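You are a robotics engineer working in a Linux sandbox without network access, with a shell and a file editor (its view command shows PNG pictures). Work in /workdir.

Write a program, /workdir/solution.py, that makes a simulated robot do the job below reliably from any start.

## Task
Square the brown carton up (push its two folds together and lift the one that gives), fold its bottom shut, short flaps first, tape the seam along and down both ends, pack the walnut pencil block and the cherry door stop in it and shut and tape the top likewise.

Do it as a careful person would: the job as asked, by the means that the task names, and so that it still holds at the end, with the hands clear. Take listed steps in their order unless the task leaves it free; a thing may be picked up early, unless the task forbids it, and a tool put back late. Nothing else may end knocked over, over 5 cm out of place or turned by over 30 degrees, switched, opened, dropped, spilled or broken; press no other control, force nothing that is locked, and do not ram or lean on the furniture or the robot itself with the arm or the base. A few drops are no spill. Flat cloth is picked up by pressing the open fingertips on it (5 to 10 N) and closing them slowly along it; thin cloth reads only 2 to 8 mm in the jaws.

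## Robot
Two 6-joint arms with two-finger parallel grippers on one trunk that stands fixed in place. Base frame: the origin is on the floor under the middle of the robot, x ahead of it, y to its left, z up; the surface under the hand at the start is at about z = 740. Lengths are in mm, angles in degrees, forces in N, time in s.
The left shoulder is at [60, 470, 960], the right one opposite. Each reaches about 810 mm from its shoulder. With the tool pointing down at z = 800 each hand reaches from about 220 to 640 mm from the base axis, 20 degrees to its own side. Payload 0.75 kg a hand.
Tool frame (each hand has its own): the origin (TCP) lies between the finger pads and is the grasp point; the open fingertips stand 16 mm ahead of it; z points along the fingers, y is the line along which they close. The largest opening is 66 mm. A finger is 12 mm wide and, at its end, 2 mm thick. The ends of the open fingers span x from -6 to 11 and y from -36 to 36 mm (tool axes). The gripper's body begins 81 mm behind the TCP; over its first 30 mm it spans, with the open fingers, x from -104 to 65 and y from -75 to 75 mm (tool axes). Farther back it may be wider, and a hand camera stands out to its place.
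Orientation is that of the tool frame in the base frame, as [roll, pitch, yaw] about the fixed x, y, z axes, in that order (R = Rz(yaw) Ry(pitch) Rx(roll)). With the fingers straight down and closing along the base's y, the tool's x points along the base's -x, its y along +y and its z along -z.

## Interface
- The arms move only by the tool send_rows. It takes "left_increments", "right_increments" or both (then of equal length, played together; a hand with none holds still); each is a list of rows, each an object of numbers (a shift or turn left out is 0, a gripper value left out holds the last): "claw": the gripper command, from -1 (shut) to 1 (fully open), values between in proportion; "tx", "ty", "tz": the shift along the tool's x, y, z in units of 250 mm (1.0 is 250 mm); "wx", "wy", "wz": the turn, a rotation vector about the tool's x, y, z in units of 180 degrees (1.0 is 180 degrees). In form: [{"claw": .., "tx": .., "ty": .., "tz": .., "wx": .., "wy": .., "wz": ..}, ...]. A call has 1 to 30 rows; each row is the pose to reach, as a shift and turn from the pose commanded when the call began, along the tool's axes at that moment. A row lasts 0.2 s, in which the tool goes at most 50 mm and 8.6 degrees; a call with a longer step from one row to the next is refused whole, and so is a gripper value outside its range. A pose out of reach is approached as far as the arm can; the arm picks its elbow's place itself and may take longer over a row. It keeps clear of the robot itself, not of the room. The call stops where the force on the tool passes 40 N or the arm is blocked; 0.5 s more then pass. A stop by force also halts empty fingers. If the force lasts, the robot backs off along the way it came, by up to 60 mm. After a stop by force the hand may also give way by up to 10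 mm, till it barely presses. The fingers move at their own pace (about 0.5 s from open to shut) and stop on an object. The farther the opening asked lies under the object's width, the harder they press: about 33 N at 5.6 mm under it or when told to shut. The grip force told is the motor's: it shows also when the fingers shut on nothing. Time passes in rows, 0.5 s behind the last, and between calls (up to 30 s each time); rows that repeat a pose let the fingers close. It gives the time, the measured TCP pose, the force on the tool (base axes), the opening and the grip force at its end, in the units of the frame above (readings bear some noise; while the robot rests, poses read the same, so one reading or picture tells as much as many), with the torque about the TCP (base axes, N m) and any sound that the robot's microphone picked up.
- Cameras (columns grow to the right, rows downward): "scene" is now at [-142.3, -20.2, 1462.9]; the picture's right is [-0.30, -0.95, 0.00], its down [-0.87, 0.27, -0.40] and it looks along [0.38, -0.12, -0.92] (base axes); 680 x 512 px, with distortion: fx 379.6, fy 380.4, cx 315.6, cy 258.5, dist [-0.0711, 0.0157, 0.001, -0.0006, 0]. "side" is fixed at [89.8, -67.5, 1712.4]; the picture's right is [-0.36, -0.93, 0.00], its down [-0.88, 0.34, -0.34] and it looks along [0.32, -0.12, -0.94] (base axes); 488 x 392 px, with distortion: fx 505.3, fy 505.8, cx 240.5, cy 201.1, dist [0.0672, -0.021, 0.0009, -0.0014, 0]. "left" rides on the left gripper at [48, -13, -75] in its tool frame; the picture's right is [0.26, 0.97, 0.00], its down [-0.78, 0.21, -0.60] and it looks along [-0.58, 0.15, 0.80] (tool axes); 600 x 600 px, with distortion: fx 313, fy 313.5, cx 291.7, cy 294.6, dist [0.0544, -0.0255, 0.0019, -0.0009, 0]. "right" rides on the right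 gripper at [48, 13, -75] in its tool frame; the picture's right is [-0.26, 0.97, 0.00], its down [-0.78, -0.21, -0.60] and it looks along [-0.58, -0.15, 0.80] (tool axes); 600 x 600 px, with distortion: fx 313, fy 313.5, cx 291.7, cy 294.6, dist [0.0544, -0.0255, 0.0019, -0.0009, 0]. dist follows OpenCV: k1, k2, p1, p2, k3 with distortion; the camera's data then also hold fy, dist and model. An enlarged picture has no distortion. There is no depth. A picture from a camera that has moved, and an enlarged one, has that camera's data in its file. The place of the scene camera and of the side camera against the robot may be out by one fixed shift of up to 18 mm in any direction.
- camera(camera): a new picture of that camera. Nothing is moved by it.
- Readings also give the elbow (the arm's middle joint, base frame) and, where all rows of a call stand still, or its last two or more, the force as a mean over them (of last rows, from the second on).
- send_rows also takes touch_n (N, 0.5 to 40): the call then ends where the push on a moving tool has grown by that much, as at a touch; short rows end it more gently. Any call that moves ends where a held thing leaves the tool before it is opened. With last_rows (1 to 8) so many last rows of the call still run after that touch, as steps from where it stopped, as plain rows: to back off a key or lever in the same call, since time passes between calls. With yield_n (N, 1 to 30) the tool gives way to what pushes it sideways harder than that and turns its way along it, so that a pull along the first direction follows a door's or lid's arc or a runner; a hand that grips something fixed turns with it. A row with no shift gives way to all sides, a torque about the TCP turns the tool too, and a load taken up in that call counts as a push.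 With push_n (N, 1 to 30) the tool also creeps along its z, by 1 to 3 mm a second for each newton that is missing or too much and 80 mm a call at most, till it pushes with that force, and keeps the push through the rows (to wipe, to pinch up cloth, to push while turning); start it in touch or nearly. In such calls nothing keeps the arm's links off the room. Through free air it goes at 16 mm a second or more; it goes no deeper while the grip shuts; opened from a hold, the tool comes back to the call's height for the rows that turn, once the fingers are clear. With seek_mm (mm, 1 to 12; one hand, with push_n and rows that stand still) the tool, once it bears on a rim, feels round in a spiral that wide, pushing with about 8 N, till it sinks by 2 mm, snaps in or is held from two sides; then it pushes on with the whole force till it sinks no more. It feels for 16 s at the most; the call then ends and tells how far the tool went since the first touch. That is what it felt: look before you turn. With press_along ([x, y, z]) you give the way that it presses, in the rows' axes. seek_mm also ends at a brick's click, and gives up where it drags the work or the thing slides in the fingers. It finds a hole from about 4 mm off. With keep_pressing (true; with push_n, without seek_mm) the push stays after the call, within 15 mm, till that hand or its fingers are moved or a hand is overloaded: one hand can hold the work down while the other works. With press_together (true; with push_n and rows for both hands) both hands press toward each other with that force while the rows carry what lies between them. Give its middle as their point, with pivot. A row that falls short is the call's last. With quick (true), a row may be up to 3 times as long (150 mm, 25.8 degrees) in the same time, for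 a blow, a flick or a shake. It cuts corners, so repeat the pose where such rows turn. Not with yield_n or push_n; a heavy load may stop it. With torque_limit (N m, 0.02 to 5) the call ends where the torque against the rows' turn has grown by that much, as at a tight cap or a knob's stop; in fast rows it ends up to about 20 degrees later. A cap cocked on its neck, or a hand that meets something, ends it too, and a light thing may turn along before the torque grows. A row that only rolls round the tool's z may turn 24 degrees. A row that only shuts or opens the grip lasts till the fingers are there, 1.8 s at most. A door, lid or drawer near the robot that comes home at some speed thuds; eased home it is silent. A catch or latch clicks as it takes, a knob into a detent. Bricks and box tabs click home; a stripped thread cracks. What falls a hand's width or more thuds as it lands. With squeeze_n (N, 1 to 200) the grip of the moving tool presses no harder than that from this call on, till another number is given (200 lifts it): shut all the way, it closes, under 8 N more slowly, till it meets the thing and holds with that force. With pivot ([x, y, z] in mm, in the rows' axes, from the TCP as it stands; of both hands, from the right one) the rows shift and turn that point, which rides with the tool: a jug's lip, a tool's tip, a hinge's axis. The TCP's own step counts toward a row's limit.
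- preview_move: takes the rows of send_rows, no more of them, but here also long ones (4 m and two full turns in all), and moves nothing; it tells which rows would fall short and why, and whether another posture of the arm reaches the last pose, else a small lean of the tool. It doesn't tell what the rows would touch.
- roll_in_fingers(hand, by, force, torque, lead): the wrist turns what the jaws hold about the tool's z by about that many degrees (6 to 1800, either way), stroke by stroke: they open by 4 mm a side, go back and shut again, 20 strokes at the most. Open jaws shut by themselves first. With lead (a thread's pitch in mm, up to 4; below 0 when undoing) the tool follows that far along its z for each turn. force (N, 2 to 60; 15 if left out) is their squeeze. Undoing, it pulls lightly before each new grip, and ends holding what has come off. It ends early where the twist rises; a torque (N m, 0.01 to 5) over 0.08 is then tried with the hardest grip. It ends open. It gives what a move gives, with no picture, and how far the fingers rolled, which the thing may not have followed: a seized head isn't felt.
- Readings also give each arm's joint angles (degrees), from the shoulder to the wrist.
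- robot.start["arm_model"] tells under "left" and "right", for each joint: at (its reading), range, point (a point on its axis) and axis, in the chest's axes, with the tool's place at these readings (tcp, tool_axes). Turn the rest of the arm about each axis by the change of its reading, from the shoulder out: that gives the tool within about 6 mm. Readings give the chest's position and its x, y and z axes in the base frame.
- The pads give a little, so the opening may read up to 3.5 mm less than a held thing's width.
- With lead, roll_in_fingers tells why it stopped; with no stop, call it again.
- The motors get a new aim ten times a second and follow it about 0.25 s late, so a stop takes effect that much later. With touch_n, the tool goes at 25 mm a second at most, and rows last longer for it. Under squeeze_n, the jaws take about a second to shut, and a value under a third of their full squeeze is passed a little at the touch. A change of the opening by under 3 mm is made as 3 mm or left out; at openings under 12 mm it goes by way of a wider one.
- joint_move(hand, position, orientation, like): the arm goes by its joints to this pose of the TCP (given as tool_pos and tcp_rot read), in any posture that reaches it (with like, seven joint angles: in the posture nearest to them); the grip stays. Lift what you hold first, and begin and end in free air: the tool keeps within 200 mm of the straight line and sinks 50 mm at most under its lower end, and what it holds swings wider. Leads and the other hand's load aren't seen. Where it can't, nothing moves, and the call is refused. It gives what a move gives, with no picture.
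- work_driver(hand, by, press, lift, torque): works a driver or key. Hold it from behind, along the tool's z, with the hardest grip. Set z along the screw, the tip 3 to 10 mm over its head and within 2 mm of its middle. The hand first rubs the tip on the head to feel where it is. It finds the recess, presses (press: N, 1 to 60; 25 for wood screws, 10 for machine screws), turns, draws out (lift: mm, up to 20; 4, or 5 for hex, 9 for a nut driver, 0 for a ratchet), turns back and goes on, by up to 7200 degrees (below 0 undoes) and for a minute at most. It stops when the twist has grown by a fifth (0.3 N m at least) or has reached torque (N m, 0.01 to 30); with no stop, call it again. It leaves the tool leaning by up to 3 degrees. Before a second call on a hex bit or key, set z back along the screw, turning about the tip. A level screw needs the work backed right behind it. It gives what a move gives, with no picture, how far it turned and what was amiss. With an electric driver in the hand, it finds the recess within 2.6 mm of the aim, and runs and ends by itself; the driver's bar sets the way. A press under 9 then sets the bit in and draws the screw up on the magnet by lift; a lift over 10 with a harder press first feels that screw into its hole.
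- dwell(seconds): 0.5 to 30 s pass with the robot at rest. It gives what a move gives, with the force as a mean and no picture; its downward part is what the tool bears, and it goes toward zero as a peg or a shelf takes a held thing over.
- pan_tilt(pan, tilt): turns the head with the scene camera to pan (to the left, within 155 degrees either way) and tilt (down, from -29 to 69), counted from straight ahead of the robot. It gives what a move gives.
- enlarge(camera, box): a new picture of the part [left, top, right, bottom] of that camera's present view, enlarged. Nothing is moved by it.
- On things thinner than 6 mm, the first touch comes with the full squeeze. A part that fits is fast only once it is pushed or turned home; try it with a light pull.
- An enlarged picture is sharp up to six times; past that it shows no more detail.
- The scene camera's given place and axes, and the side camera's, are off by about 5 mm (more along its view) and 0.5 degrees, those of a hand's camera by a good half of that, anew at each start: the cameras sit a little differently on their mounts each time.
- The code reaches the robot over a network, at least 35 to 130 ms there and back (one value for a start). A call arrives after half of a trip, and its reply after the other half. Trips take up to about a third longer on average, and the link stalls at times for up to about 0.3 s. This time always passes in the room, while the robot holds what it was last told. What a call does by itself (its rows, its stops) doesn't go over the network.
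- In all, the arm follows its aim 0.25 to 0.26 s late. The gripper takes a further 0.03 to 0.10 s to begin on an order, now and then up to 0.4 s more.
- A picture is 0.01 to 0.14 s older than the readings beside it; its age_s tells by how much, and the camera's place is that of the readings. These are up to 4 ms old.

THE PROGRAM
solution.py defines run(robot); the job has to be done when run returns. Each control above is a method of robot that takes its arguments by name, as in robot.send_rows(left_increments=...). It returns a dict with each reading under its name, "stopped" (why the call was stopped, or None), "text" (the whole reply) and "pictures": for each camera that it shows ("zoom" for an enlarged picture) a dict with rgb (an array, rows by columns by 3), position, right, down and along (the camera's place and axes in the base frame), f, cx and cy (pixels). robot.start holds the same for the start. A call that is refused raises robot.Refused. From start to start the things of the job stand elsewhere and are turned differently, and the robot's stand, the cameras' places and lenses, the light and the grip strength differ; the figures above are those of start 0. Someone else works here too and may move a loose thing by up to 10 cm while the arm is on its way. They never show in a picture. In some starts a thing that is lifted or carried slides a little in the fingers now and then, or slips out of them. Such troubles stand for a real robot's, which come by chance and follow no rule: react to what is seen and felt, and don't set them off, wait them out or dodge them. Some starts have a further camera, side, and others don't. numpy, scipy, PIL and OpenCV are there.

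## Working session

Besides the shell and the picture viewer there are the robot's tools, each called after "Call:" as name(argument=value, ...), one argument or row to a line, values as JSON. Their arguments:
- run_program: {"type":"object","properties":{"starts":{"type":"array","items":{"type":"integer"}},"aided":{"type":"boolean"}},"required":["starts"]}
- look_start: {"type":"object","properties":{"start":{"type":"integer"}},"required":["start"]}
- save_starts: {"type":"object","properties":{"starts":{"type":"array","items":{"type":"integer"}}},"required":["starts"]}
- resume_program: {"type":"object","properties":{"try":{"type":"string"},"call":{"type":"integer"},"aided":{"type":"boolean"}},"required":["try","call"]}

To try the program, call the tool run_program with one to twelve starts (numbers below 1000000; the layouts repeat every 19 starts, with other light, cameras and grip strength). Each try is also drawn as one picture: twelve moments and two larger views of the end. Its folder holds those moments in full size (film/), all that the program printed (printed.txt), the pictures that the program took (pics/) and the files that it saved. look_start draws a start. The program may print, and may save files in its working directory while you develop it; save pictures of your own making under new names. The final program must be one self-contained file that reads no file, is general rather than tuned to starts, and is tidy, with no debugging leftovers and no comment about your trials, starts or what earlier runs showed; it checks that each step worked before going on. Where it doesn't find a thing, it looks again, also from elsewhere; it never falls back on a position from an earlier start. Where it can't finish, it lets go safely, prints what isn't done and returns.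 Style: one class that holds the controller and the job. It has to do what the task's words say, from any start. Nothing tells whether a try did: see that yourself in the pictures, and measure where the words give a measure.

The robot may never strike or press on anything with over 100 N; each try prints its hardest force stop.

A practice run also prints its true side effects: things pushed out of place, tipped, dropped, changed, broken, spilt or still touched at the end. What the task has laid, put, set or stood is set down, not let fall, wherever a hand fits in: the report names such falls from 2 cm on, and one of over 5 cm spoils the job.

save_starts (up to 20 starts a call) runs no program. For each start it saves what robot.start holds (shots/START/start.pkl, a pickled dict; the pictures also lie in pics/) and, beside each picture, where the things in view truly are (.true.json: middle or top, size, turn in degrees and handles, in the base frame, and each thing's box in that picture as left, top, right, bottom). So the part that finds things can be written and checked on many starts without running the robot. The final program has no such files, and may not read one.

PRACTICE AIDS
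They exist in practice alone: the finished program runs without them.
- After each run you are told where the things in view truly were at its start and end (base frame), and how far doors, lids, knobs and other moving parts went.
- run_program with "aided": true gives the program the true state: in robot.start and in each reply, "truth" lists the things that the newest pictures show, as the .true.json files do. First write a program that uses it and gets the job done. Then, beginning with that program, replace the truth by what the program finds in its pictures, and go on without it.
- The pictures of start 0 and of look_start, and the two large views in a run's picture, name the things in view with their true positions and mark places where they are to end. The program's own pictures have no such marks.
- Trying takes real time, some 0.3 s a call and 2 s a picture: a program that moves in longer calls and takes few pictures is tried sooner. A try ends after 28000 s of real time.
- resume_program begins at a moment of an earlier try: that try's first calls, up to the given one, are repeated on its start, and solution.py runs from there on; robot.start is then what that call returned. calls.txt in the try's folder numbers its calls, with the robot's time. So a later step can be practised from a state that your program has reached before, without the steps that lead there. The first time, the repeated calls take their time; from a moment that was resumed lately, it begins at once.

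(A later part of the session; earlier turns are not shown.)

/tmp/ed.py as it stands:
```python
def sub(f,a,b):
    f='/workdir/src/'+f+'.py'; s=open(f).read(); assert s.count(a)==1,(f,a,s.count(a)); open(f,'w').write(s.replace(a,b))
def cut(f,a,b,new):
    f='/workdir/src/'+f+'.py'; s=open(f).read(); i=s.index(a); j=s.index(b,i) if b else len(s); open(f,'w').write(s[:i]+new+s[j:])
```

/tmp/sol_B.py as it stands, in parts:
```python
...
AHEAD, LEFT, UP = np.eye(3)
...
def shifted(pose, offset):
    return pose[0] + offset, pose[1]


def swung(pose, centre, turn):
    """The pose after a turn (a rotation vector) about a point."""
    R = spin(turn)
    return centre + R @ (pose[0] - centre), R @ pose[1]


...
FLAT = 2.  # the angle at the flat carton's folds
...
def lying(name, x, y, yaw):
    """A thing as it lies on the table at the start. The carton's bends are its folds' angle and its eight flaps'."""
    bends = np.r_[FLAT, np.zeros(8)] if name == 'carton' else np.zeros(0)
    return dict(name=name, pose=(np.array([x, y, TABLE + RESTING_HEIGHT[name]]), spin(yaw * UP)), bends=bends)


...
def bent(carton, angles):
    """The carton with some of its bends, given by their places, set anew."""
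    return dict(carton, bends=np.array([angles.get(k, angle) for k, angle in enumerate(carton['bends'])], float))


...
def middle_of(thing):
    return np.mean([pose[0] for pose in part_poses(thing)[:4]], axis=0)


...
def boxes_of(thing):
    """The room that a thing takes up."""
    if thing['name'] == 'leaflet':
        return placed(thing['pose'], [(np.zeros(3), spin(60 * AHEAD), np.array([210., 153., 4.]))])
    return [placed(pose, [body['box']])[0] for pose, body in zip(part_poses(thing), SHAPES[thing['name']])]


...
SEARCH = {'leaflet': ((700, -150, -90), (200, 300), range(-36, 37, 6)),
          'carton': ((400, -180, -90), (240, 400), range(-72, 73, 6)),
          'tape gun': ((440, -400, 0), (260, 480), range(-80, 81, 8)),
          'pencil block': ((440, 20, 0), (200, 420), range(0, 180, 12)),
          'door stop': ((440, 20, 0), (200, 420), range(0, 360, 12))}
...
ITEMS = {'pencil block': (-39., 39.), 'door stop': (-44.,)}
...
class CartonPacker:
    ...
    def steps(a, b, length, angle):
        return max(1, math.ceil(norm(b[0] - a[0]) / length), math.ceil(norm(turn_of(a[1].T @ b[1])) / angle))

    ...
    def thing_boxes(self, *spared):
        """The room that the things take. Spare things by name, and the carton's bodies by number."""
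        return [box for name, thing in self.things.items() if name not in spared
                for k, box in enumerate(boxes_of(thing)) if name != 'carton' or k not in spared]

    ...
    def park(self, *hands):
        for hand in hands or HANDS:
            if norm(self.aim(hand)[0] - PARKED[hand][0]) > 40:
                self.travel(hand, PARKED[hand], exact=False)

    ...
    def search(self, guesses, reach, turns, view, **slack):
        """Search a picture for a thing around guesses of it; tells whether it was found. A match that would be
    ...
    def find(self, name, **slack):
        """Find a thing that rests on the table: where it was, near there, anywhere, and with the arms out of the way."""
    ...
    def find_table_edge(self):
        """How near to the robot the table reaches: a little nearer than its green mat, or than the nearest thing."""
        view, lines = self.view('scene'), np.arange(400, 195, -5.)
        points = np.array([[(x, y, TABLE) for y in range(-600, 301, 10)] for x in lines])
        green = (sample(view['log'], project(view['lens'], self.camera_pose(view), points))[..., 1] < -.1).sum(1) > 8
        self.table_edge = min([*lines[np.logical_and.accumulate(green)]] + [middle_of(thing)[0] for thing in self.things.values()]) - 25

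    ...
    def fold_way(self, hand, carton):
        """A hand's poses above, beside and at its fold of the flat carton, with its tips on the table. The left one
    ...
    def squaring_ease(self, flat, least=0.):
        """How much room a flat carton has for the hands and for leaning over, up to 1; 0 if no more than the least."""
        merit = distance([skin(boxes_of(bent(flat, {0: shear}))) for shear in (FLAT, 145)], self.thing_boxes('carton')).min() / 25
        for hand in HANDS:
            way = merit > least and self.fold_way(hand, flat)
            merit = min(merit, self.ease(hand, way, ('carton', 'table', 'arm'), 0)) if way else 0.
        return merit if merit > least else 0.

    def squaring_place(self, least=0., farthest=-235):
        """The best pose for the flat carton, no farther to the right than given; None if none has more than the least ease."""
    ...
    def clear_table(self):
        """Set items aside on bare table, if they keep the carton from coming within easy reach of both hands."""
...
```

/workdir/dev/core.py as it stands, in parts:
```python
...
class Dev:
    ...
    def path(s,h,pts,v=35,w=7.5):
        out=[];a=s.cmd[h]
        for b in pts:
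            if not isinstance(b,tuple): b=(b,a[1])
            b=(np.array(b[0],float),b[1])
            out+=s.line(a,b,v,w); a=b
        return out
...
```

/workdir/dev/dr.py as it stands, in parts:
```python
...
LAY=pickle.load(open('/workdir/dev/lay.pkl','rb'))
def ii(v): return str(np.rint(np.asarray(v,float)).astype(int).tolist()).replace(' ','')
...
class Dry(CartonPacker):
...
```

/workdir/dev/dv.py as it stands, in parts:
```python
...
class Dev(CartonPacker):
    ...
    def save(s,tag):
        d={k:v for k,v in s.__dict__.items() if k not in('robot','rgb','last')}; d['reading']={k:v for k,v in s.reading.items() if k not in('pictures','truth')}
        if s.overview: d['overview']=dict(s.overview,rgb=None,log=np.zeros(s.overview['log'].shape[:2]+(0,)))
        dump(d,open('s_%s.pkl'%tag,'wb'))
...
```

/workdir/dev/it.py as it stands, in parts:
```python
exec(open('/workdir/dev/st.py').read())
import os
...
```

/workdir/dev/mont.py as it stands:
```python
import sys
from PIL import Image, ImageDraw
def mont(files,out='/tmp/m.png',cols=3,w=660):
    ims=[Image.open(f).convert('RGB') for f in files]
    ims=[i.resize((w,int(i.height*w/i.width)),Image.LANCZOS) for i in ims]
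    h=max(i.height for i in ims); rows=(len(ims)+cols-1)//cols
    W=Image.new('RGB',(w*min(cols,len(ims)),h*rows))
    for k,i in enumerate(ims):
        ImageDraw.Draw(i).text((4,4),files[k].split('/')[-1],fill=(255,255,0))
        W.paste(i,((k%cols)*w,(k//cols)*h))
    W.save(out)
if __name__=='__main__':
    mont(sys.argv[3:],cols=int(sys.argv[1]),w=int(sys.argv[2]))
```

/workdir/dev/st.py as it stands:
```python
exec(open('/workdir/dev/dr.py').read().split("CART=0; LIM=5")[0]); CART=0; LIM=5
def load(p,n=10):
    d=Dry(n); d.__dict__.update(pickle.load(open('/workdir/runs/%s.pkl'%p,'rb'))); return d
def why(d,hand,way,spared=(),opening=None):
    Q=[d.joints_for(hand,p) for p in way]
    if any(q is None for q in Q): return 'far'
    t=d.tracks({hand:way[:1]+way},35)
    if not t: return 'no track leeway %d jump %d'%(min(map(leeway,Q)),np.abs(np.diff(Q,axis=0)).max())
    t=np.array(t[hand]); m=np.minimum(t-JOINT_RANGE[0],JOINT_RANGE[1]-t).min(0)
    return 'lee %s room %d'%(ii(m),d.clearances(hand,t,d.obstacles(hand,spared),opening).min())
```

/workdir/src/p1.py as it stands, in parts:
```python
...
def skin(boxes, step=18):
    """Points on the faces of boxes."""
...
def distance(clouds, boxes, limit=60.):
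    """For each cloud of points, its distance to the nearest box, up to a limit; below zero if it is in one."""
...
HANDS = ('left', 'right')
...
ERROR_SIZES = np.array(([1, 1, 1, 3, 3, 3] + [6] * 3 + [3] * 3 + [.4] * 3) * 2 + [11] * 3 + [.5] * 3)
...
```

```bash
cd /workdir; sed -n 1,255p src/p5.py; ls runs/119_start241 runs/119_start241/pics | head -60
```

```text
    # ------------------------------------------------------------ squaring the carton

    def survey(self):
        self.call('pan_tilt', pan=-12, tilt=52)
        self.park()
        self.view('scene')
        for name in SEARCH:
            self.find(name)
        self.find_table_edge()

    def expect(self, angles):
        self.things['carton'] = bent(self.things['carton'], angles)

    def ducked(self, pose, angle):
        """The left hand's pose with its wrist lowered about its fingertips."""
        return swung(pose, self.tip('left', pose), angle * unit(np.cross(pose[1][:, 2], UP)))

    @staticmethod
    def unbracing(brace, along):
        """The left hand's way from the lying carton's foot. Straight up, its camera would catch in the carton's mouth."""
        return [shifted(brace, up * UP - out * along - far * brace[1][:, 2]) for out, far, up in ((18, 0, 6), (26, 55, 8), (45, 70, 60))]

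    def fold_way(self, hand, carton):
        """A hand's poses above, beside and at its fold of the flat carton, with its tips on the table. The left one
        must also be able to duck there, and to leave."""
        along, floor = carton['pose'][1][:, 0], carton['pose'][0] * LEVEL + TABLE * UP

        def approach(pose, out):
            return [shifted(pose, 12 * out + 35 * UP), shifted(pose, 12 * out), pose]

        if hand == 'left':
            poses = [tip_at(floor - (LONG + 3) * along, pointing(heading(along) + skew, 52, roll))
                     for skew in (10, -10, 28, -28, 42) for roll in (-90, 90)]
            ways = (approach(pose, -along) + [low] + self.unbracing(low, along) for pose in poses for low in [self.ducked(pose, 9)])
        else:
            ways = (approach(tip_at(floor + (LONG + 2 * SHORT + 3 + 11 * sin(dip)) * along, pointing(heading(along) + 160, dip), 11), along)
                    for dip in (56, 66))
        return self.choose(hand, ways, ('carton', 'table', 'arm'), 0)

    def squaring_ease(self, flat, least=0.):
        """How much room a flat carton has for the hands and for leaning over, up to 1; 0 if no more than the least."""
        merit = distance([skin(boxes_of(bent(flat, {0: shear}))) for shear in (FLAT, 145)], self.thing_boxes('carton')).min() / 25
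        for hand in HANDS:
            way = merit > least and self.fold_way(hand, flat)
            merit = min(merit, self.ease(hand, way, ('carton', 'table', 'arm'), 0)) if way else 0.
        return merit if merit > least else 0.

    def squaring_place(self, least=0., farthest=-235):
        """The best pose for the flat carton, no farther to the right than given; None if none has more than the least ease."""
        best, chosen = least, None
        for x, y in sorted(itertools.product((370, 395, 420), range(farthest, 0, 15)), key=lambda at: math.dist(at, (395, -100))):
            flat = lying('carton', x, y, -90)
            merit = self.squaring_ease(flat, best + .1)
            if merit:
                best, chosen = merit, flat['pose']
        return chosen

    def clear_table(self):
        """Set items aside on bare table, if they keep the carton from coming within easy reach of both hands."""
        for name in SEARCH:
            self.find(name)
        view, swept = self.view('scene'), [skin(boxes_of(bent(lying('carton', 395, -130, -90), {0: shear}))) for shear in (FLAT, 145)]
        disc = np.array([far * toward(bearing) for far in (20, 45, 70, 95) for bearing in range(0, 360, 15)])

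        def cost(spot):
            colours = sample(view['log'], project(view['lens'], self.camera_pose(view), (*spot, TABLE) + disc[None]))[0]
            return 2000 * colours[:, 1:].std(0).sum() + math.dist(spot, (350, 250))

        spots = sorted(itertools.product(self.table_edge + np.arange(70, 200, 25), range(200, 351, 25)), key=cost)
        for name in sorted(ITEMS, key=lambda name: distance(swept, boxes_of(self.things[name])).min()):
            if not self.squaring_place(.5, -175):
                self.carry(self.find(name), self.free_places(self.things[name], spots, 55))
                self.find(name, shift=12., turn=8.)

    def sliding_route(self, thing, goal):
        """The poses by which a thing slides to a goal, well clear of the others."""
        middle, others = middle_of(thing), self.thing_boxes(thing['name']) + [BASE_PLATE]
        turn, shift = turn_of(goal[1] @ thing['pose'][1].T), middle_of(dict(thing, pose=goal)) - middle
        cloud = (skin(boxes_of(thing), 25) - thing['pose'][0]) @ thing['pose'][1]
        routes = [[shifted(swung(thing['pose'], middle, turned * turn), shift * [ahead, aside, 0])
                   for ahead, aside, turned in np.vstack([np.linspace((0, 0, 0), via, 5), np.linspace(via, (1, 1, 1), 5)[1:]])]
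                  for via in itertools.product((.5, 0, 1), repeat=3)]
        return max(routes, key=lambda route: np.round(np.log(np.maximum(
            distance([cloud @ R.T + p for p, R in route], others, 30.), 1)).sum()))

    def drag(self, goal):
        """Slide the flat carton under the shut fingertips. They hold best when they stand steeply, so the right hand
        works alone until the left one can reach the carton like that."""
        carton = self.things['carton']
        route, shift = self.sliding_route(carton, goal), middle_of(dict(carton, pose=goal)) - middle_of(carton)

        def way(hand, route, along, dips=(62, 50, 40)):
            tips = [(p + along * R[:, 0]) * LEVEL + (TABLE + 3 * CARD) * UP for p, R in route]
            tips = [tips[0] + 45 * UP] + tips + [tips[-1] + 45 * UP]
            return self.choose(hand, ([tip_at(tip, pointing(-np.sign(SHOULDER[hand][1]) * bearing, dip), 11) for tip in tips]
                                      for dip in dips for bearing in (70, 50, 90)), ('carton', 'table', 'arm'), 0)

        left = way('left', route, -60, (62,)) or way('left', route, -85, (62, 56)) or norm(shift) < 25 and way('left', route, -85)
        ways = {'left': left, 'right': way('right', route, 155)}
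        if not all(ways.values()):
            ways = {'right': way('right', self.sliding_route(carton, shifted(carton['pose'], shift)), SHORT)}
        if not all(ways.values()):
            raise RuntimeError('the carton is out of reach')
        for hand in ways:
            self.travel(hand, ways[hand][0], 0)
        self.still_there('carton', 8)
        self.move(10, **{hand: ways[hand][1] for hand in ways})
        felt = self.press(**dict.fromkeys(ways, -11 * UP))
        self.move(12, **{hand: [shifted(pose, felt[hand]) for pose in ways[hand][2:-1]] for hand in ways})
        for _ in range(2):  # the soft arms trail behind
            self.nudge(6, **{hand: np.clip(self.tip(hand, ways[hand][-2]) - self.tip(hand, self.pose(hand)), -15, 15) * LEVEL for hand in ways})
        self.things['carton'] = dict(carton, pose=(goal if len(ways) > 1 else shifted(carton['pose'], shift)))
        self.relax(**{hand: ways[hand][-1] for hand in ways})
        self.park()

    def bring_near(self):
        """Bring the flat carton to where both hands reach its folds."""
        self.clear_table()
        goal = self.squaring_place(.5, -175) or self.squaring_place()
        if not goal:
            raise RuntimeError('there is no room to square the carton')
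        for attempt in range(5):
            carton = self.find('carton', shift=12., turn=6.)
            off = self.steps(carton['pose'], goal, 15, 5)
            if off == 1 or off == 2 and attempt > 1 and self.squaring_ease(carton, .8 - .15 * attempt):
                return
            if attempt and not self.calibrated.issuperset(HANDS):
                self.calibrate(4)
            self.drag(goal)
        raise RuntimeError('the carton does not slide into place')

    def pop_open(self):
        """Push the flat carton's folds together and lift the one that gives."""
        if self.find('carton', folds=12.)['bends'][0] > 12:
            return
        if not self.squaring_ease(self.things['carton'], .1):
            self.bring_near()
        along, ways = self.things['carton']['pose'][1][:, 0], {hand: self.fold_way(hand, self.things['carton']) for hand in HANDS}
        if not all(ways.values()):
            raise RuntimeError('the folds are out of reach')
        for hand in HANDS:
            self.travel(hand, ways[hand][0], 0)
        self.still_there('carton', 4)
        self.move(8, **{hand: ways[hand][1] for hand in HANDS})
        self.press(left=-7 * UP, right=-7 * UP)
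        floor = {hand: self.tip(hand, self.pose(hand))[2] for hand in HANDS}

        def skimming(hand, height, share):
            place, R = between(*ways[hand][1:3], share)
            return place * LEVEL + (self.aim(hand)[0][2] + .8 * (floor[hand] + height - self.tip(hand, self.pose(hand))[2])) * UP, R

        for heights in ((1.5, 1.5), (1.5, 3.5), (3.5, .5)):
            self.relax(4, **{hand: shifted(self.aim(hand), 4 * UP) for hand in HANDS})
            for share in (0, .2, .4, 1):
                self.move(4, **{hand: skimming(hand, height, share) for hand, height in zip(HANDS, heights)})
            start = self.aim('right')
            for force, lift in ((12, 0), (18, 9), (24, 17), (26, 26)):
                push = force * unit(360 * along + lift * UP)
                self.move(3, {'left': push, 'right': -push}, left=self.aim('left'), right=shifted(start, lift * UP))
            flat = self.things['carton']
            self.expect({0: 13})
            if self.see('carton', folds=8.) and self.things['carton']['bends'][0] > 10:
                break
            self.things['carton'] = flat
            self.move(3, {'left': 8 * along, 'right': -8 * along}, left=self.aim('left'), right=start)
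        else:
            raise RuntimeError('no fold of the carton gives')

        def lifted(shear):
            return shifted(start, 2 * SHORT * ((cos(shear) - 1) * along + sin(shear) * UP) - 3 * UP)

        for shear, force in ((25, 15), (38, 9), (52, 5), (66, 2)):
            self.move(8, {'left': force * along, 'right': -force * along}, left=self.aim('left'), right=lifted(shear))
        self.bear(left=0 * along)
        self.relax(8, right=[lifted(shear) for shear in (55, 45, 35, 25)] + [shifted(lifted(22), 25 * along + up * UP) for up in (0, 70)])
        self.expect({0: 22})
        # The left fingertips may be wedged in the fold; opening frees them
        self.move(4, opening={'left': 10.}, left=shifted(self.pose('left'), 3 * UP))
        self.grip(left=10.)
        self.move(4, left=shifted(self.aim('left'), 4 * UP - 16 * along))
        self.grip(left=0.)

    def unbrace(self, along):
        """Take the left hand from the lying carton's foot; the right one's pressure must keep it there."""
        way = self.unbracing(self.aim('left'), along)
        self.see('carton', folds=5.)
        self.relax(4, left=way[0])
        self.still_there('carton', 6, folds=5.)
        self.move(15, left=way[1:])
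        self.park('left')

    def lean_over(self, seconds):
        """Take the lying carton's upper right fold between the right hand's open fingers, and hold its walls
        leaning the other way for a while, so that the folds take a set."""
        carton, peak = self.things['carton'], 134.
        (origin, R), shear = carton['pose'], carton['bends'][0]
        along, braced = R[:, 0], shear < 70

        def at(angle, above=0., back=0., axes=None):
            axes = way[0][1] if axes is None else axes
            inset = 17 + min(9, (13.6 * cos(angle) - CARD) / sin(angle)) - back
            tip = origin + (LONG + 2 * SHORT * cos(angle) - inset) * along + (2 * SHORT * sin(angle) + CARD + above) * UP
            return tip_at(tip, axes, sideways=12 * np.sign(axes[2, 1]))

        way = self.choose('right', ([at(shear, 45, 50, axes)] + [at(angle, 0, 0, axes) for angle in np.linspace(shear, peak, 5)]
                                    for skew in (170, 155, 185) for roll in (-90, 90)
                                    for axes in [pointing(heading(along) + skew, 45, roll)]), ('carton', 'arm'), 24)
        brace = braced and self.fold_way('left', carton)
        if not way or brace is None:
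            raise RuntimeError('the walls are out of reach')
        if braced and self.steps(self.aim('left'), brace[1], 20, 20) > 1:
            self.travel('left', brace[0], 0)
        self.travel('right', way[0], 24)
        self.still_there('carton')
        if braced:
            self.move(6, left=brace[1])
            self.relax(4, left=shifted(brace[2], self.press(left=-5 * UP)['left'] + UP))
        self.move(10, right=at(shear, 6, 40))
        self.settle('right')
        self.move(6, right=[at(shear, 6, 12), at(shear)])
        for angle, force, duck in ((shear + 10, 10, 0), (55, 7, 4.5), (72, 6, 4.5), (95, 5, 0)) if braced else ():
            push = force * unit(2 * (LONG + SHORT * cos(angle)) * along + 2 * SHORT * sin(angle) * UP)
            self.move(6, {'left': push * LEVEL - 4 * UP, 'right': -push},
                      left=self.ducked(self.aim('left'), duck), right=at(max(angle, shear + 10)))
        self.expect({0: 92})
        self.bear(right=-3 * along - 20 * UP)
        if braced:
            self.unbrace(along)
        self.move(6, {'right': -12 * UP}, right=[at(98), at(106)])
        self.move(8, {'right': -5 * UP}, right=[at(angle) for angle in np.linspace(106, peak, 5)[1:]])
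        self.call('dwell', seconds=seconds)
        self.move(8, {'right': 0 * UP}, right=[at(angle, up, up) for angle, up in zip(np.linspace(peak, 90, 5), (0, 4, 8, 12, 20))])
        self.move(15, right=at(90, 60, 60))

    def square(self):
        """Bend the opened carton's folds until it stays square."""
        for attempt in range(7):
            shear = self.find('carton', folds=12., shift=12.)['bends'][0]
            if shear > 89 - attempt:
                self.squared = True
                return self.park()
            if shear < 12:
                raise RuntimeError('the carton has fallen flat')
            self.lean_over(float(np.clip((90 - shear) / 2, 1, 4 + attempt)))
        raise RuntimeError('the carton does not stay square')

    # ------------------------------------------------------------ turning the carton

    def free_spot(self, wanted, radius, *spared):
        """The place on the table nearest to the wanted one that has so much room around it."""
        shifts = np.array([(x, y, 0) for x in range(-40, 41, 10) for y in range(-100, 101, 10)])
        room = distance((wanted + shifts)[:, None] + np.outer([TABLE + 15, TABLE + 35], UP), self.thing_boxes(*spared), radius)
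        return wanted + shifts[np.argmin(norm(shifts * [1.5, 1, 0]) - 6 * room)]

runs/119_start241:
calls.txt
film
film.png
pics
printed.txt
solution.py

runs/119_start241/pics:
000_left.json
000_left.png
000_right.json
000_right.png
000_scene.json
000_scene.png
000_side.json
000_side.png
007_scene.json
007_scene.png
008_scene.json
008_scene.png
009_zoom.json
009_zoom.png
010_scene.json
010_scene.png
011_zoom.json
011_zoom.png
012_scene.json
012_scene.png
013_zoom.json
013_zoom.png
014_scene.json
014_scene.png
015_zoom.json
015_zoom.png
016_scene.json
016_scene.png
017_zoom.json
017_zoom.png
018_scene.json
018_scene.png
019_zoom.json
019_zoom.png
020_zoom.json
020_zoom.png
023_left.json
023_left.png
025_left.json
025_left.png
028_left.json
028_left.png
030_left.json
030_left.png
034_zoom.json
034_zoom.png
038_right.json
038_right.png
042_right.json
042_right.png
046_right.json
```

View /workdir/runs/119_start249/film.png

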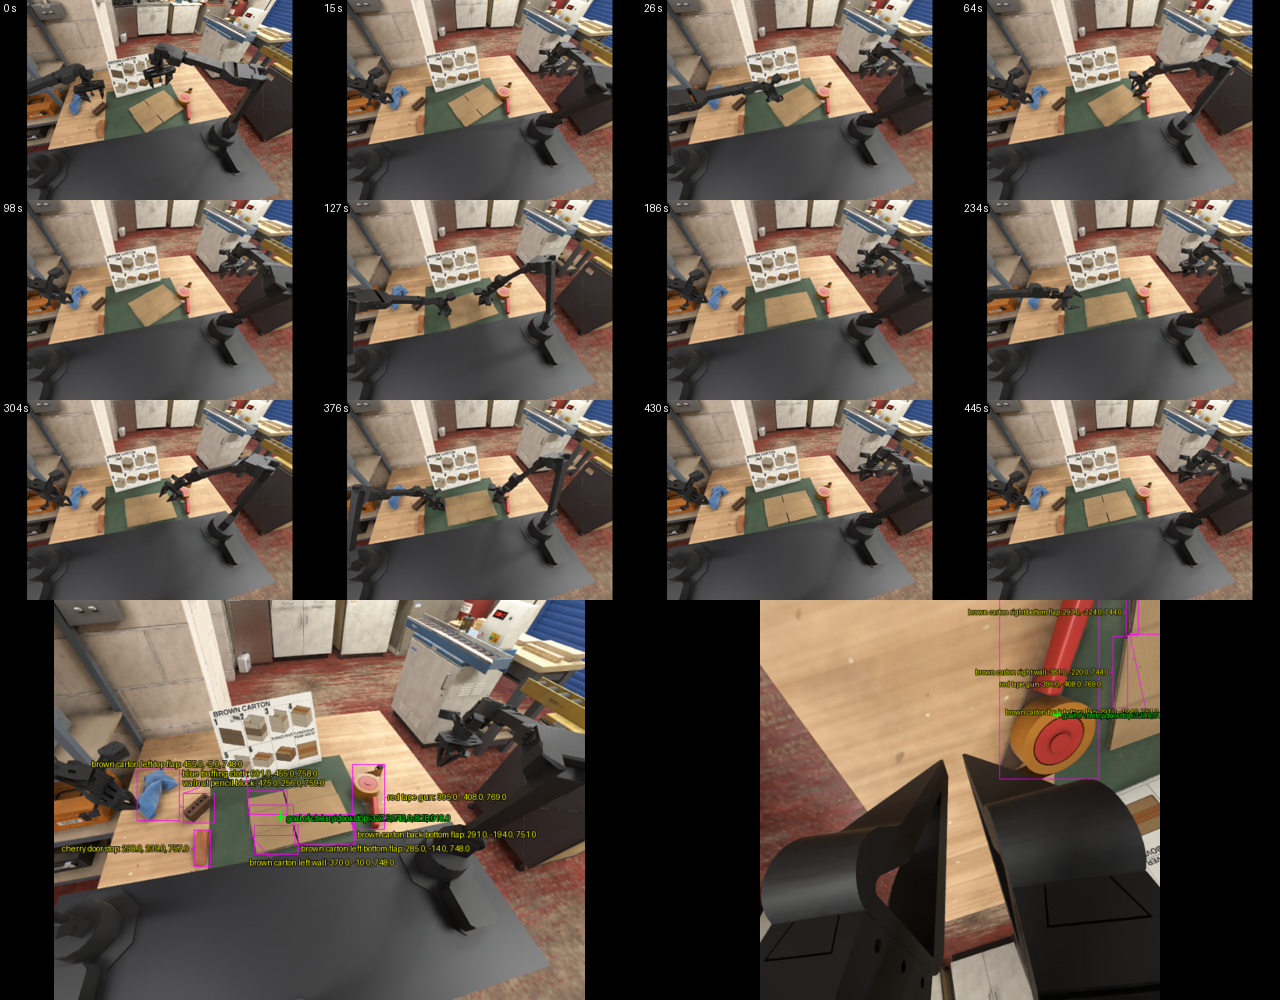

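```bash
cd /workdir; cat dev/dr.py | cut -c1-260; python3 dev/mont.py 3 600 runs/119_start241/film/*0[5-9]* 2>/dev/null; ls runs/119_start241/film; tail -45 runs/119_start241/calls.txt | tr '\n' ';'
```

```text
import sys,pickle,glob,traceback,time
exec(compile(''.join(open(f).read() for f in sorted(glob.glob('/workdir/src/p[1-9].py'))),'job','exec'))
np.set_printoptions(precision=1,suppress=True,linewidth=220)
LAY=pickle.load(open('/workdir/dev/lay.pkl','rb'))
def ii(v): return str(np.rint(np.asarray(v,float)).astype(int).tolist()).replace(' ','')
EDGE=pickle.load(open('/workdir/dev/edge.pkl','rb'))
VIEW=dict(camera='scene',log=np.zeros((512,680,3),np.float32),lens=(380,380,315,258,0,0,0,0),pose=(np.array([0,0,1460.]),np.diag([1.,-1,-1])))
class Rob:
    Refused=KeyError
    def __init__(s,n): s.start={k:v for k,v in pickle.load(open(f'/workdir/shots/{n}/start.pkl','rb')).items() if k!='pictures'}
    def __getattr__(s,k): return lambda **a:dict(stopped=None,text='heard: rip snap')
class Dry(CartonPacker):
    def __init__(s,n): super().__init__(Rob(n)); s.lay=LAY[n]; s.nn=n; s.worst={}; s.rows=0; s.log=[]
    def view(s,*a): return VIEW
    def see(s,name,*a,**k): return True
    def find(s,name,**k):
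        if name not in s.things: s.things[name]=lying(name,*s.lay[name])
        return s.things[name]
    def calibrate(s,c): pass
    def shows_tape(s,*a): return True
    def lies_inside(s,name):
        c=s.things['carton']; m=middle_of(c)*LEVEL+TABLE*UP; s.travel('right', tip_at(m + 215 * UP, pointing(heading(mouth(c)['far']['out']), 105)), FULL_OPENING, False); s.things[name]=lying(name,m[0],m[1]+25,0); return True
    def search(s,g,*a,**k): s.things[g[0]['name']]=g[0]; return True
    def see_gun(s,*c):
        s.call('dwell')
    def find_table_edge(s): s.table_edge=EDGE[s.nn]
    def pick(s,h,name,*a): s.target=name; super().pick(h,name,*a); s.log.append('%s%s'%(h[0],name[0]))
    def grasp(s,h,a,b): s.grip(**{h:0.}); s.reading[h+'_gripper_width']=(a+b)/2
    def follow(s,tracks,push=None,opening=None):
        s.opening.update(opening or {}); f=sys._getframe(1)
        while f.f_code.co_name in('move','nudge','bear','grip','relax','press','grasp','travel','park'): f=f.f_back
        key='%s:%d'%(f.f_code.co_name,f.f_lineno-f.f_code.co_firstlineno); N=max(map(len,tracks.values())); s.rows+=N+3
        for k in sorted(set(list(range(0,N,2))+[N-1])):
            for h,t in tracks.items():
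                s.goal[h]=t[min(k,len(t)-1)]; s.reading[h+'_joint angles']=np.insert(s.goal[h],2,0)
                if not s.held[h] and h in(opening or {}): s.reading[h+'_gripper_width']=s.opening[h]
            s.call('dwell')
            for h in tracks:
                q=[s.goal[h]]; m=dict(joint=leeway(q[0]),pitch=q[0][4]-4)
                m['arm']=s.clearances(h,q,s.arm_boxes(HANDS[h=='left']))[0]/2
                m['things']=s.clearances(h,q,[BASE_PLATE]+s.thing_boxes('carton',s.holds(h),getattr(s,'target',None)))[0]/2
                body=hand_skin(h,round(s.opening[h])); body=body[body[:,2]<-30]; p,R=s.pose(h)
                m['body']=distance([body@R.T+p],[TABLE_TOP]+(boxes_of(s.things['carton']) if 'carton' in s.things and CART else []))[0]/2
                for kk,v in m.items():
                    v=v*2 if kk in('arm','things','body') else v
                    if v<(LIM*2 if kk in('arm','things','body') else LIM): s.worst[(key,h[0],kk)]=min(v,s.worst.get((key,h[0],kk),99))
        s.push.update(push or {})
CART=0; LIM=5
if __name__=='__main__':
    exec(sys.argv[2] if len(sys.argv)>2 else '')
    allw={}
    for n in eval(sys.argv[1]):
        d=Dry(n); t0=time.time(); out=[]
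        try:
            for words,*steps in d.plan():
                for st in steps:
                    st(); nm=getattr(st,'func',st).__name__
                    if nm in('bring_near','stand_up','roll_over'): out.append(ii(middle_of(d.things['carton'])[:2]))
        except RuntimeError as e:
            tb=traceback.extract_tb(e.__traceback__); out.append('FAIL %s %s'%(e,['%s:%d'%(t.name,t.lineno) for t in tb[1:]]))
        print(n,'%.0fs rows %d'%(time.time()-t0,d.rows),*out,*[l for l in d.log if l!='rt'])
        for k,v in d.worst.items(): allw.setdefault(k,[]).append((round(v),n))
    for k,v in allw.items(): print(*k,len(v),sorted(v)[:4])
00_0s.png
01_17s.png
02_22s.png
03_60s.png
04_97s.png
05_123s.png
06_154s.png
07_203s.png
08_265s.png
09_347s.png
10_376s.png
11_407s.png
180 368.2 s camera;181 371.4 s enlarge;182 372.8 s send_rows;183 374.1 s send_rows;184 374.2 s enlarge;185 374.6 s enlarge;186 374.8 s enlarge;187 375.1 s enlarge;188 375.4 s enlarge;189 375.6 s enlarge;190 375.8 s camera;191 379.7 s enlarge;192 381.1 s send_rows;193 382.3 s send_rows;194 382.4 s enlarge;195 382.6 s enlarge;196 382.8 s enlarge;197 383.1 s enlarge;198 383.3 s enlarge;199 383.5 s enlarge;200 383.7 s camera;201 386.2 s enlarge;202 387.6 s send_rows;203 388.9 s send_rows;204 389.0 s enlarge;205 389.3 s enlarge;206 389.6 s enlarge;207 389.9 s enlarge;208 390.1 s enlarge;209 390.3 s enlarge;210 390.6 s camera;211 394.3 s enlarge;212 395.7 s send_rows;213 396.9 s send_rows;214 397.1 s enlarge;215 397.4 s enlarge;216 397.6 s enlarge;217 397.9 s enlarge;218 398.1 s enlarge;219 398.4 s enlarge;220 398.6 s camera;221 402.6 s enlarge;222 404.0 s send_rows;223 405.2 s send_rows;224 407.1 s send_rows;
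```

```bash
cd /workdir; cat > /tmp/h5.py <<'E'
exec(open('/workdir/dev/st.py').read())
def make(n,c,seed=None):
    d=Dry(n)
    for name in SEARCH: d.find(name)
    d.find_table_edge(); d.park()
    if seed is not None: d.errors=np.random.default_rng(seed).normal(size=len(ERROR_SIZES))*ERROR_SIZES*.8
    if c: d.things['carton']=lying('carton',*c)
    return d
def parts(d,flat):
    out=['lean %d'%distance([skin(boxes_of(bent(flat,{0:s}))) for s in (FLAT,145)],d.thing_boxes('carton')).min()]
    for h in HANDS:
        w=d.fold_way(h,flat); out.append(h+' '+(why(d,h,w,('carton','table','arm'),0) if w else 'NONE'))
    return ' | '.join(out)
if __name__=='__main__':
  for n,c in ((241%19,(406,-87,-87)),(249%19,(372,-40,-87))):
    print(n,LAY[n])
    for seed in (None,1,2,3):
        d=make(n,c,seed); g=d.squaring_place(.5,-175) or d.squaring_place()
        print(' ',seed,'goal',ii(g[0]),'%.2f'%d.squaring_ease(dict(d.things['carton'],pose=g)),parts(d,dict(d.things['carton'],pose=g)))
        print('     is %.2f'%d.squaring_ease(d.things['carton']),parts(d,d.things['carton']))
E
python3 /tmp/h5.py; grep -n "ERROR_SIZES" src/p1.py | head -3; grep -n "BASE_PLATE =\|ARM_FEET =" -A1 src/*.py
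```

```text
13 {'carton': (426.0, -46.0, -87.0), 'pencil block': (554.0, 272.0, 1.0), 'door stop': (388.0, 235.0, -28.0), 'tape gun': (457.0, -419.0, -5.0), 'leaflet': (np.float64(731.8812159725062), np.float64(-38.76346518199027), -98.49745699090818)}
  None goal [370,-70,743] 0.78 lean 32 | left lee [129,29,53,64,16,124] room 14 | right lee [163,48,43,112,19,56] room 17
     is 0.02 lean 16 | left lee [129,26,59,69,16,132] room 18 | right lee [168,43,55,126,25,64] room 2
  1 goal [370,-70,743] 0.78 lean 32 | left lee [129,29,54,62,14,124] room 14 | right lee [165,47,43,109,19,54] room 17
     is 0.02 lean 16 | left lee [130,26,60,67,14,131] room 18 | right lee [170,42,55,123,26,62] room 2
  2 goal [395,-85,743] 0.63 lean 15 | left lee [135,13,48,111,47,144] room 18 | right lee [167,46,48,118,24,57] room 15
     is 0.02 lean 16 | left lee [135,13,48,110,45,144] room 16 | right lee [168,43,54,125,27,61] room 2
  3 goal [370,-70,743] 0.78 lean 32 | left lee [132,27,55,67,18,128] room 14 | right lee [163,50,42,113,19,55] room 17
     is 0.02 lean 16 | left lee [132,24,61,72,18,136] room 18 | right lee [168,45,53,127,26,63] room 2
2 {'carton': (369.0, -103.0, -67.0), 'pencil block': (475.0, 256.0, 136.0), 'door stop': (298.0, 239.0, 174.0), 'tape gun': (395.0, -408.0, -20.0), 'leaflet': (np.float64(691.0009743731882), np.float64(-47.90451201001725), -80.64113812335063)}
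  None goal [370,-25,743] 0.67 lean 39 | left lee [138,27,63,95,33,131] room 16 | right lee [155,47,46,111,16,64] room 12
     is 0.00 lean 46 | left lee [137,22,67,111,44,136] room 18 | right NONE
  1 goal [370,-25,743] 0.67 lean 39 | left lee [138,27,64,92,31,130] room 16 | right lee [157,46,45,108,17,61] room 12
     is 0.00 lean 46 | left lee [137,22,66,108,42,135] room 18 | right NONE
  2 goal [370,-25,743] 0.67 lean 39 | left lee [137,26,64,89,29,128] room 16 | right lee [155,47,45,111,18,60] room 12
     is 0.00 lean 46 | left lee [137,21,67,105,40,134] room 18 | right NONE
  3 goal [370,-25,743] 0.67 lean 39 | left lee [140,25,66,96,35,133] room 16 | right lee [155,49,44,113,17,62] room 12
     is 0.00 lean 46 | left lee [140,20,65,111,47,138] room 18 | right NONE
152:ERROR_SIZES = np.array(([1, 1, 1, 3, 3, 3] + [6] * 3 + [3] * 3 + [.4] * 3) * 2 + [11] * 3 + [.5] * 3)
src/p1.py:148:BASE_PLATE = block((-300, 185), (-800, 800), (780, 833))
src/p1.py:149:ARM_FEET = [block((-20, 135), (y - 75, y + 75), (833, 1000)) for y in (470, -470)]
src/p1.py-150-TABLE_TOP = block((150, 1200), (-1200, 1200), (TABLE - 200, TABLE))
```

```bash
cd /workdir; cat > /tmp/h6.py <<'E'
exec(open('/tmp/h5.py').read().split("if __name__")[0])
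for n in (13,2):
    d=make(n,None)
    for x in (370,395):
        for y in range(-100,45,15):
            f=lying('carton',x,y,-90); print(n,x,y,'%.2f'%d.squaring_ease(f),parts(d,f))
for n in range(19):
    d=make(n,None); d.clear_table(); g=d.squaring_place(.5,-175) or d.squaring_place(); f=dict(d.things['carton'],pose=g)
    E=[d.squaring_ease(dict(f,pose=shifted(swung(g,middle_of(f),t*UP),np.array([dx,dy,0.])))) for dx,dy,t in ((0,0,0),(0,-14,0),(0,14,0),(14,0,0),(-14,0,0),(0,0,5),(0,0,-5))]
    print(n,ii(g[0]),d.log,np.round(E,2).tolist())
E
python3 /tmp/h6.py
```

```text
13 370 -100 0.00 lean 2 | left lee [126,26,57,67,16,130] room 32 | right NONE
13 370 -85 0.71 lean 17 | left lee [128,28,55,66,16,127] room 22 | right lee [166,48,43,113,20,54] room 13
13 370 -70 0.78 lean 32 | left lee [129,29,53,64,16,124] room 14 | right lee [163,48,43,112,19,56] room 17
13 370 -55 0.27 lean 47 | left lee [130,30,51,64,17,122] room 6 | right lee [160,48,44,111,18,58] room 17
13 370 -40 0.24 lean 44 | left lee [126,32,41,21,5,99] room 16 | right lee [158,47,45,111,17,61] room 22
13 370 -25 0.33 lean 34 | left lee [128,33,39,22,7,99] room 7 | right lee [160,45,41,82,23,31] room 19
13 370 -10 0.20 lean 26 | left lee [129,34,37,22,8,35] room 5 | right lee [157,45,42,81,22,32] room 29
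13 370 5 0.00 lean 19 | left NONE | right lee [154,45,43,79,21,34] room 30
13 370 20 0.00 lean 9 | left NONE | right lee [152,44,44,78,20,35] room 34
13 370 35 0.00 lean 1 | left NONE | right lee [149,44,45,77,19,37] room 42
13 395 -100 0.00 lean 0 | left lee [129,25,62,75,18,136] room 23 | right NONE
13 395 -85 0.63 lean 15 | left lee [135,14,49,117,51,146] room 18 | right lee [167,46,48,119,22,60] room 15
13 395 -70 0.55 lean 30 | left lee [137,15,52,117,51,144] room 10 | right lee [164,46,49,118,21,62] room 17
13 395 -55 0.23 lean 45 | left lee [128,30,47,29,5,106] room 18 | right lee [162,46,49,118,20,64] room 17
13 395 -40 0.32 lean 43 | left lee [129,31,45,29,7,105] room 7 | right lee [159,45,50,118,19,67] room 24
13 395 -25 0.00 lean 35 | left NONE | right lee [161,43,47,90,24,38] room 19
13 395 -10 0.00 lean 27 | left NONE | right lee [158,43,47,88,23,40] room 19
13 395 5 0.00 lean 18 | left NONE | right lee [156,43,48,87,22,41] room 19
13 395 20 0.00 lean 11 | left NONE | right lee [153,42,49,87,21,42] room 24
13 395 35 0.00 lean 4 | left NONE | right lee [151,42,51,86,20,44] room 35
2 370 -100 0.00 lean -6 | left lee [126,26,57,67,16,130] room 27 | right NONE
2 370 -85 0.00 lean 4 | left lee [128,28,55,66,16,127] room 18 | right NONE
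2 370 -70 0.11 lean 18 | left lee [133,24,68,96,32,137] room 24 | right lee [163,48,43,112,19,56] room 3
2 370 -55 0.14 lean 33 | left lee [135,25,66,96,33,135] room 21 | right lee [160,48,44,111,18,58] room 4
2 370 -40 0.37 lean 47 | left lee [136,26,65,95,33,133] room 19 | right lee [158,47,45,111,17,61] room 7
2 370 -25 0.67 lean 39 | left lee [138,27,63,95,33,131] room 16 | right lee [155,47,46,111,16,64] room 12
2 370 -10 0.62 lean 30 | left lee [139,28,62,95,33,129] room 11 | right lee [152,46,47,112,16,67] room 18
2 370 5 0.32 lean 22 | left lee [141,29,60,94,33,23] room 7 | right lee [154,45,43,79,21,34] room 19
2 370 20 0.11 lean 16 | left lee [143,29,60,96,34,125] room 3 | right lee [152,44,44,78,20,35] room 21
2 370 35 0.00 lean 6 | left NONE | right lee [149,44,45,77,19,37] room 31
2 395 -100 0.00 lean -6 | left lee [129,25,62,75,18,136] room 30 | right NONE
2 395 -85 0.00 lean 6 | left lee [130,26,60,73,18,133] room 20 | right NONE
2 395 -70 0.00 lean 19 | left lee [135,22,65,101,35,141] room 29 | right NONE
2 395 -55 0.00 lean 34 | left lee [137,23,68,100,35,139] room 20 | right NONE
2 395 -40 0.00 lean 47 | left lee [138,24,69,99,35,13] room 15 | right NONE
2 395 -25 0.00 lean 39 | left lee [139,25,68,99,35,15] room 9 | right NONE
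2 395 -10 0.02 lean 29 | left lee [141,26,68,100,36,133] room 2 | right lee [154,44,52,119,18,73] room 9
2 395 5 0.00 lean 21 | left NONE | right lee [152,44,53,120,17,76] room 24
2 395 20 0.00 lean 15 | left NONE | right lee [153,42,49,87,21,42] room 26
2 395 35 0.00 lean 5 | left NONE | right lee [151,42,51,86,20,44] room 38
0 [370,-175,743] ['ld'] [0.91, 0.9, 0.76, 0.97, 0.81, 0.99, 0.66]
1 [395,-145,743] ['ld'] [1.0, 1.0, 0.94, 0.91, 1.0, 1.0, 0.97]
2 [370,-25,743] [] [0.67, 0.39, 0.65, 0.11, 0.83, 0.0, 0.47]
3 [395,-115,743] ['lp'] [0.92, 1.0, 0.63, 0.93, 0.93, 1.0, 0.82]
4 [395,-100,743] ['lp'] [1.0, 1.0, 1.0, 1.0, 1.0, 1.0, 0.94]
5 [395,-100,743] [] [1.0, 1.0, 1.0, 1.0, 1.0, 1.0, 1.0]
6 [420,-160,743] ['lp'] [0.93, 0.8, 0.62, 0.81, 0.22, 0.58, 0.5]
7 [370,-70,743] ['ld'] [0.97, 0.85, 0.76, 0.41, 0.72, 0.45, 0.58]
8 [420,-100,743] [] [0.87, 0.69, 0.35, 0.6, 0.46, 0.14, 0.83]
9 [395,-100,743] [] [1.0, 0.6, 1.0, 0.93, 1.0, 1.0, 0.96]
10 [395,-85,743] ['lp', 'ld'] [0.97, 0.83, 1.0, 1.0, 1.0, 1.0, 1.0]
11 [395,-100,743] [] [1.0, 1.0, 1.0, 1.0, 1.0, 1.0, 1.0]
12 [370,-100,743] ['ld'] [0.97, 0.96, 0.88, 0.8, 1.0, 1.0, 0.81]
13 [370,-70,743] [] [0.78, 0.75, 0.33, 0.44, 0.95, 0.68, 0.95]
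14 [370,-70,743] [] [0.68, 0.48, 0.29, 0.24, 0.96, 0.4, 0.39]
15 [395,-100,743] [] [1.0, 1.0, 0.82, 1.0, 0.46, 0.26, 1.0]
16 [370,-100,743] ['ld'] [1.0, 0.96, 1.0, 0.57, 1.0, 1.0, 0.37]
17 [420,-85,743] [] [0.98, 0.88, 0.59, 0.81, 0.29, 0.09, 0.57]
18 [395,-175,743] [] [0.99, 0.17, 0.84, 0.96, 0.42, 0.68, 0.69]
```

```bash
cd /workdir; python3 - <<'E'
import sys; sys.path.insert(0,'/tmp')
from ed import *
sub('p5',"""        for attempt in range(5):
            carton = self.find('carton', shift=12., turn=6.)
            off = self.steps(carton['pose'], goal, 15, 5)
            if off == 1 or off == 2 and attempt > 1 and self.squaring_ease(carton, .8 - .15 * attempt):
                return
""","""        best = self.squaring_ease(dict(lying('carton', 0, 0, 0), pose=goal))
        for attempt in range(6):
            carton = self.find('carton', shift=12., turn=6.)
            if self.steps(carton['pose'], goal, 15, 5) <= 1 + (attempt > 1) and self.squaring_ease(carton, best * (.55 - .09 * attempt)):
                return
""")
sub('p5',"""        if not all(ways.values()):
            raise RuntimeError('the folds are out of reach')
""","")
E
cat > /tmp/h7.py <<'E'
exec(open('/tmp/h5.py').read().split("if __name__")[0])
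import inspect
src=open('/workdir/src/p5.py').read(); i=src.index('    def clear_table'); j=src.index('    def sliding_route')
exec('class X:\n'+src[i:j].replace('squaring_place(.5, -175)','squaring_place(.75, -175)')); Dry.clear_table=X.clear_table
for n in (2,13,14,8):
    d=make(n,None); d.clear_table(); g=d.squaring_place(.5,-175) or d.squaring_place(); f=dict(d.things['carton'],pose=g)
    E=[d.squaring_ease(dict(f,pose=shifted(swung(g,middle_of(f),t*UP),np.array([dx,dy,0.])))) for dx,dy,t in ((0,0,0),(0,-14,0),(0,14,0),(14,0,0),(-14,0,0),(0,0,5),(0,0,-5))]
    print(n,ii(g[0]),d.log,np.round(E,2).tolist(),[ii(d.things[k]['pose'][0]) for k in ITEMS],[LAY[n][k] for k in ITEMS])
E
python3 /tmp/h7.py; for r in runs/11[478]_start*; do grep -H "no fold\|folds are out\|does not slide\|fallen flat" $r/printed.txt | sort -u | cut -c1-130; done; sed -n 100,180p runs/119_start241/calls.txt | awk '{printf "%s:%s ", $1, substr($4,1,4)}'
```

```text
2 [370,-25,743] ['lp', 'ld'] [0.67, 0.39, 0.6, 0.11, 0.66, 0.0, 0.76] ['[405,325,759]', '[330,250,757]'] [(475.0, 256.0, 136.0), (298.0, 239.0, 174.0)]
13 [395,-70,743] ['lp', 'ld'] [0.95, 0.67, 0.95, 0.87, 0.95, 0.54, 0.95] ['[395,350,759]', '[345,250,757]'] [(554.0, 272.0, 1.0), (388.0, 235.0, -28.0)]
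14 [370,-40,743] ['lp'] [1.0, 0.7, 1.0, 1.0, 1.0, 1.0, 1.0] ['[370,350,759]', '[293,263,757]'] [(415.0, 200.0, -90.0), (293.0, 263.0, 162.0)]
8 [420,-100,743] [] [0.87, 0.69, 0.35, 0.6, 0.46, 0.14, 0.83] ['[540,187,759]', '[377,154,757]'] [(540.0, 187.0, -60.0), (377.0, 154.0, -57.0)]
runs/114_start156/printed.txt:!! 138 2_0 the carton does not slide into place bring_near:1207 [2,0,0,0,0,0,0,0,?]
runs/114_start156/printed.txt:!! 237 2_0 the carton does not slide into place bring_near:1207 [2,0,0,0,0,0,0,0,?]
runs/114_start156/printed.txt:!! 379 4_0 the folds are out of reach pop_open:1217 [?,?,0,?,0,?,0,?,?]
runs/114_start156/printed.txt:!! 389 4_0 the folds are out of reach pop_open:1217 [?,?,0,?,0,?,0,?,?]
runs/114_start156/printed.txt:!! 399 4_0 the folds are out of reach pop_open:1217 [?,?,0,?,0,?,0,?,?]
runs/114_start156/printed.txt:!! 409 4_0 the folds are out of reach pop_open:1217 [?,?,0,?,0,?,0,?,?]
runs/114_start156/printed.txt:!! 419 4_0 the folds are out of reach pop_open:1217 [?,?,0,?,0,?,0,?,?]
runs/114_start156/printed.txt:!! 429 4_0 the folds are out of reach pop_open:1217 [?,?,0,?,0,?,0,?,?]
runs/117_start175/printed.txt:!! 182 4_0 no fold of the carton gives pop_open:1273 [2,0,0,0,0,0,0,0,?]
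runs/117_start175/printed.txt:!! 236 4_1 the carton has fallen flat square:1349 [10,0,0,0,0,0,0,0,?]
runs/118_start188/printed.txt:!! 170 4_1 the carton has fallen flat square:1369 [12,0,0,0,0,0,0,0,?]
100:send 101:came 102:send 103:came 104:send 105:came 106:send 107:send 108:came 109:send 110:came 111:send 112:came 113:send 114:send 115:enla 116:send 117:send 118:came 119:send 120:send 121:came 122:send 123:send 124:came 125:send 126:send 127:came 128:send 129:send 130:came 131:send 132:send 133:came 134:send 135:send 136:came 137:send 138:send 139:send 140:came 141:send 142:send 143:enla 144:enla 145:enla 146:enla 147:enla 148:enla 149:enla 150:came 151:enla 152:send 153:send 154:enla 155:enla 156:enla 157:enla 158:enla 159:enla 160:came 161:enla 162:send 163:send 164:enla 165:enla 166:enla 167:enla 168:enla 169:enla 170:came 171:enla 172:send 173:send 174:enla 175:enla 176:enla 177:enla 178:enla 179:enla 180:came 
```

```bash
cd /workdir; cat > /tmp/vf.py <<'E'
import sys,glob,re,json
from PIL import Image,ImageDraw
# per run: the four tail-check pictures (right camera, last of each group) and the last enlarged view
run=sys.argv[1]; starts=sys.argv[2:]; W=300; rows=[]
for s in starts:
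    d='/workdir/runs/%s_start%s/'%(run,s); P=sorted(glob.glob(d+'pics/*.png'),key=lambda f:int(re.search(r'/(\d+)_',f[len(d)-1:])[1])); T=[]
    for f in P:
        if f.endswith('right.png'):
            j=json.load(open(f[:-3]+'json')); n=int(re.search(r'/(\d+)_',f[len(d)-1:])[1])
            if n>230 and j['along'][1]>.15 and -.99<j['along'][2]<-.75 and -420<j['position'][1]<-230 and 900<j['position'][2]<1090 and abs(j['along'][0])<.3 and 320<j['position'][0]<450 and j['right'][0]<-.8 or 0: T.append((n,f))
    Z=[f for f in P if f.endswith('zoom.png')][-1]
    rows.append((s,T,Z)); print(s,[n for n,f in T])
cols=max(len(T) for s,T,Z in rows)+1
im=Image.new('RGB',(W*cols+100,W*len(rows)))
for r,(s,T,Z) in enumerate(rows):
    im.paste(Image.open(Z).resize((W+100,W)),(0,r*W))
    for c,(n,f) in enumerate(T): im.paste(Image.open(f).resize((W,W)),(100+(c+1)*W,r*W)); ImageDraw.Draw(im).text((105+(c+1)*W,r*W+3),str(n),fill='yellow')
    ImageDraw.Draw(im).text((3,r*W+3),s,fill='yellow')
im.save('/tmp/m.png')
E
python3 - <<'E'
import glob,json,re
d='/workdir/runs/119_start246/pics/'
for f in sorted(glob.glob(d+'*right.json')):
    j=json.load(open(f)); n=int(f[len(d):].split('_')[0])
    if n>280: print(n,[round(v) for v in j['position']],[round(v,2) for v in j['along']],[round(v,2) for v in j['right']])
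E
```

```text
332 [485, -587, 1088] [0.69, -0.22, -0.69] [0.25, 0.97, -0.05]
339 [341, -197, 1269] [0.62, 0.05, -0.79] [0.32, 0.9, 0.31]
354 [307, -572, 983] [0.56, 0.77, -0.3] [0.27, 0.17, 0.95]
369 [313, -477, 1192] [0.58, 0.1, -0.81] [0.31, 0.89, 0.33]
384 [357, -385, 1004] [0.21, 0.9, -0.39] [-0.96, 0.27, 0.1]
456 [487, -572, 1084] [0.71, -0.16, -0.69] [0.18, 0.98, -0.05]
463 [350, -199, 1271] [0.59, 0.11, -0.8] [0.22, 0.93, 0.29]
475 [360, -575, 987] [0.47, 0.83, -0.31] [0.26, 0.21, 0.94]
489 [352, -479, 1195] [0.55, 0.16, -0.82] [0.21, 0.92, 0.32]
503 [395, -385, 1005] [0.09, 0.92, -0.39] [-0.98, 0.15, 0.11]
596 [373, -130, 1045] [0.41, -0.2, -0.89] [0.24, 0.97, -0.1]
643 [374, -130, 1045] [0.41, -0.2, -0.89] [0.24, 0.96, -0.1]
761 [482, -577, 1088] [0.71, -0.17, -0.69] [0.18, 0.98, -0.05]
767 [340, -208, 1198] [0.6, 0.07, -0.8] [0.27, 0.92, 0.29]
779 [320, -582, 912] [0.51, 0.81, -0.29] [0.26, 0.18, 0.95]
793 [320, -487, 1124] [0.57, 0.12, -0.82] [0.26, 0.91, 0.32]
807 [365, -391, 933] [0.15, 0.91, -0.39] [-0.97, 0.21, 0.11]
884 [486, -571, 1088] [0.71, -0.16, -0.69] [0.18, 0.98, -0.05]
891 [340, -200, 1198] [0.61, 0.06, -0.79] [0.28, 0.91, 0.29]
905 [311, -575, 912] [0.53, 0.8, -0.28] [0.25, 0.16, 0.95]
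919 [310, -481, 1123] [0.57, 0.12, -0.81] [0.28, 0.9, 0.33]
934 [363, -383, 931] [0.16, 0.91, -0.38] [-0.97, 0.22, 0.11]
```

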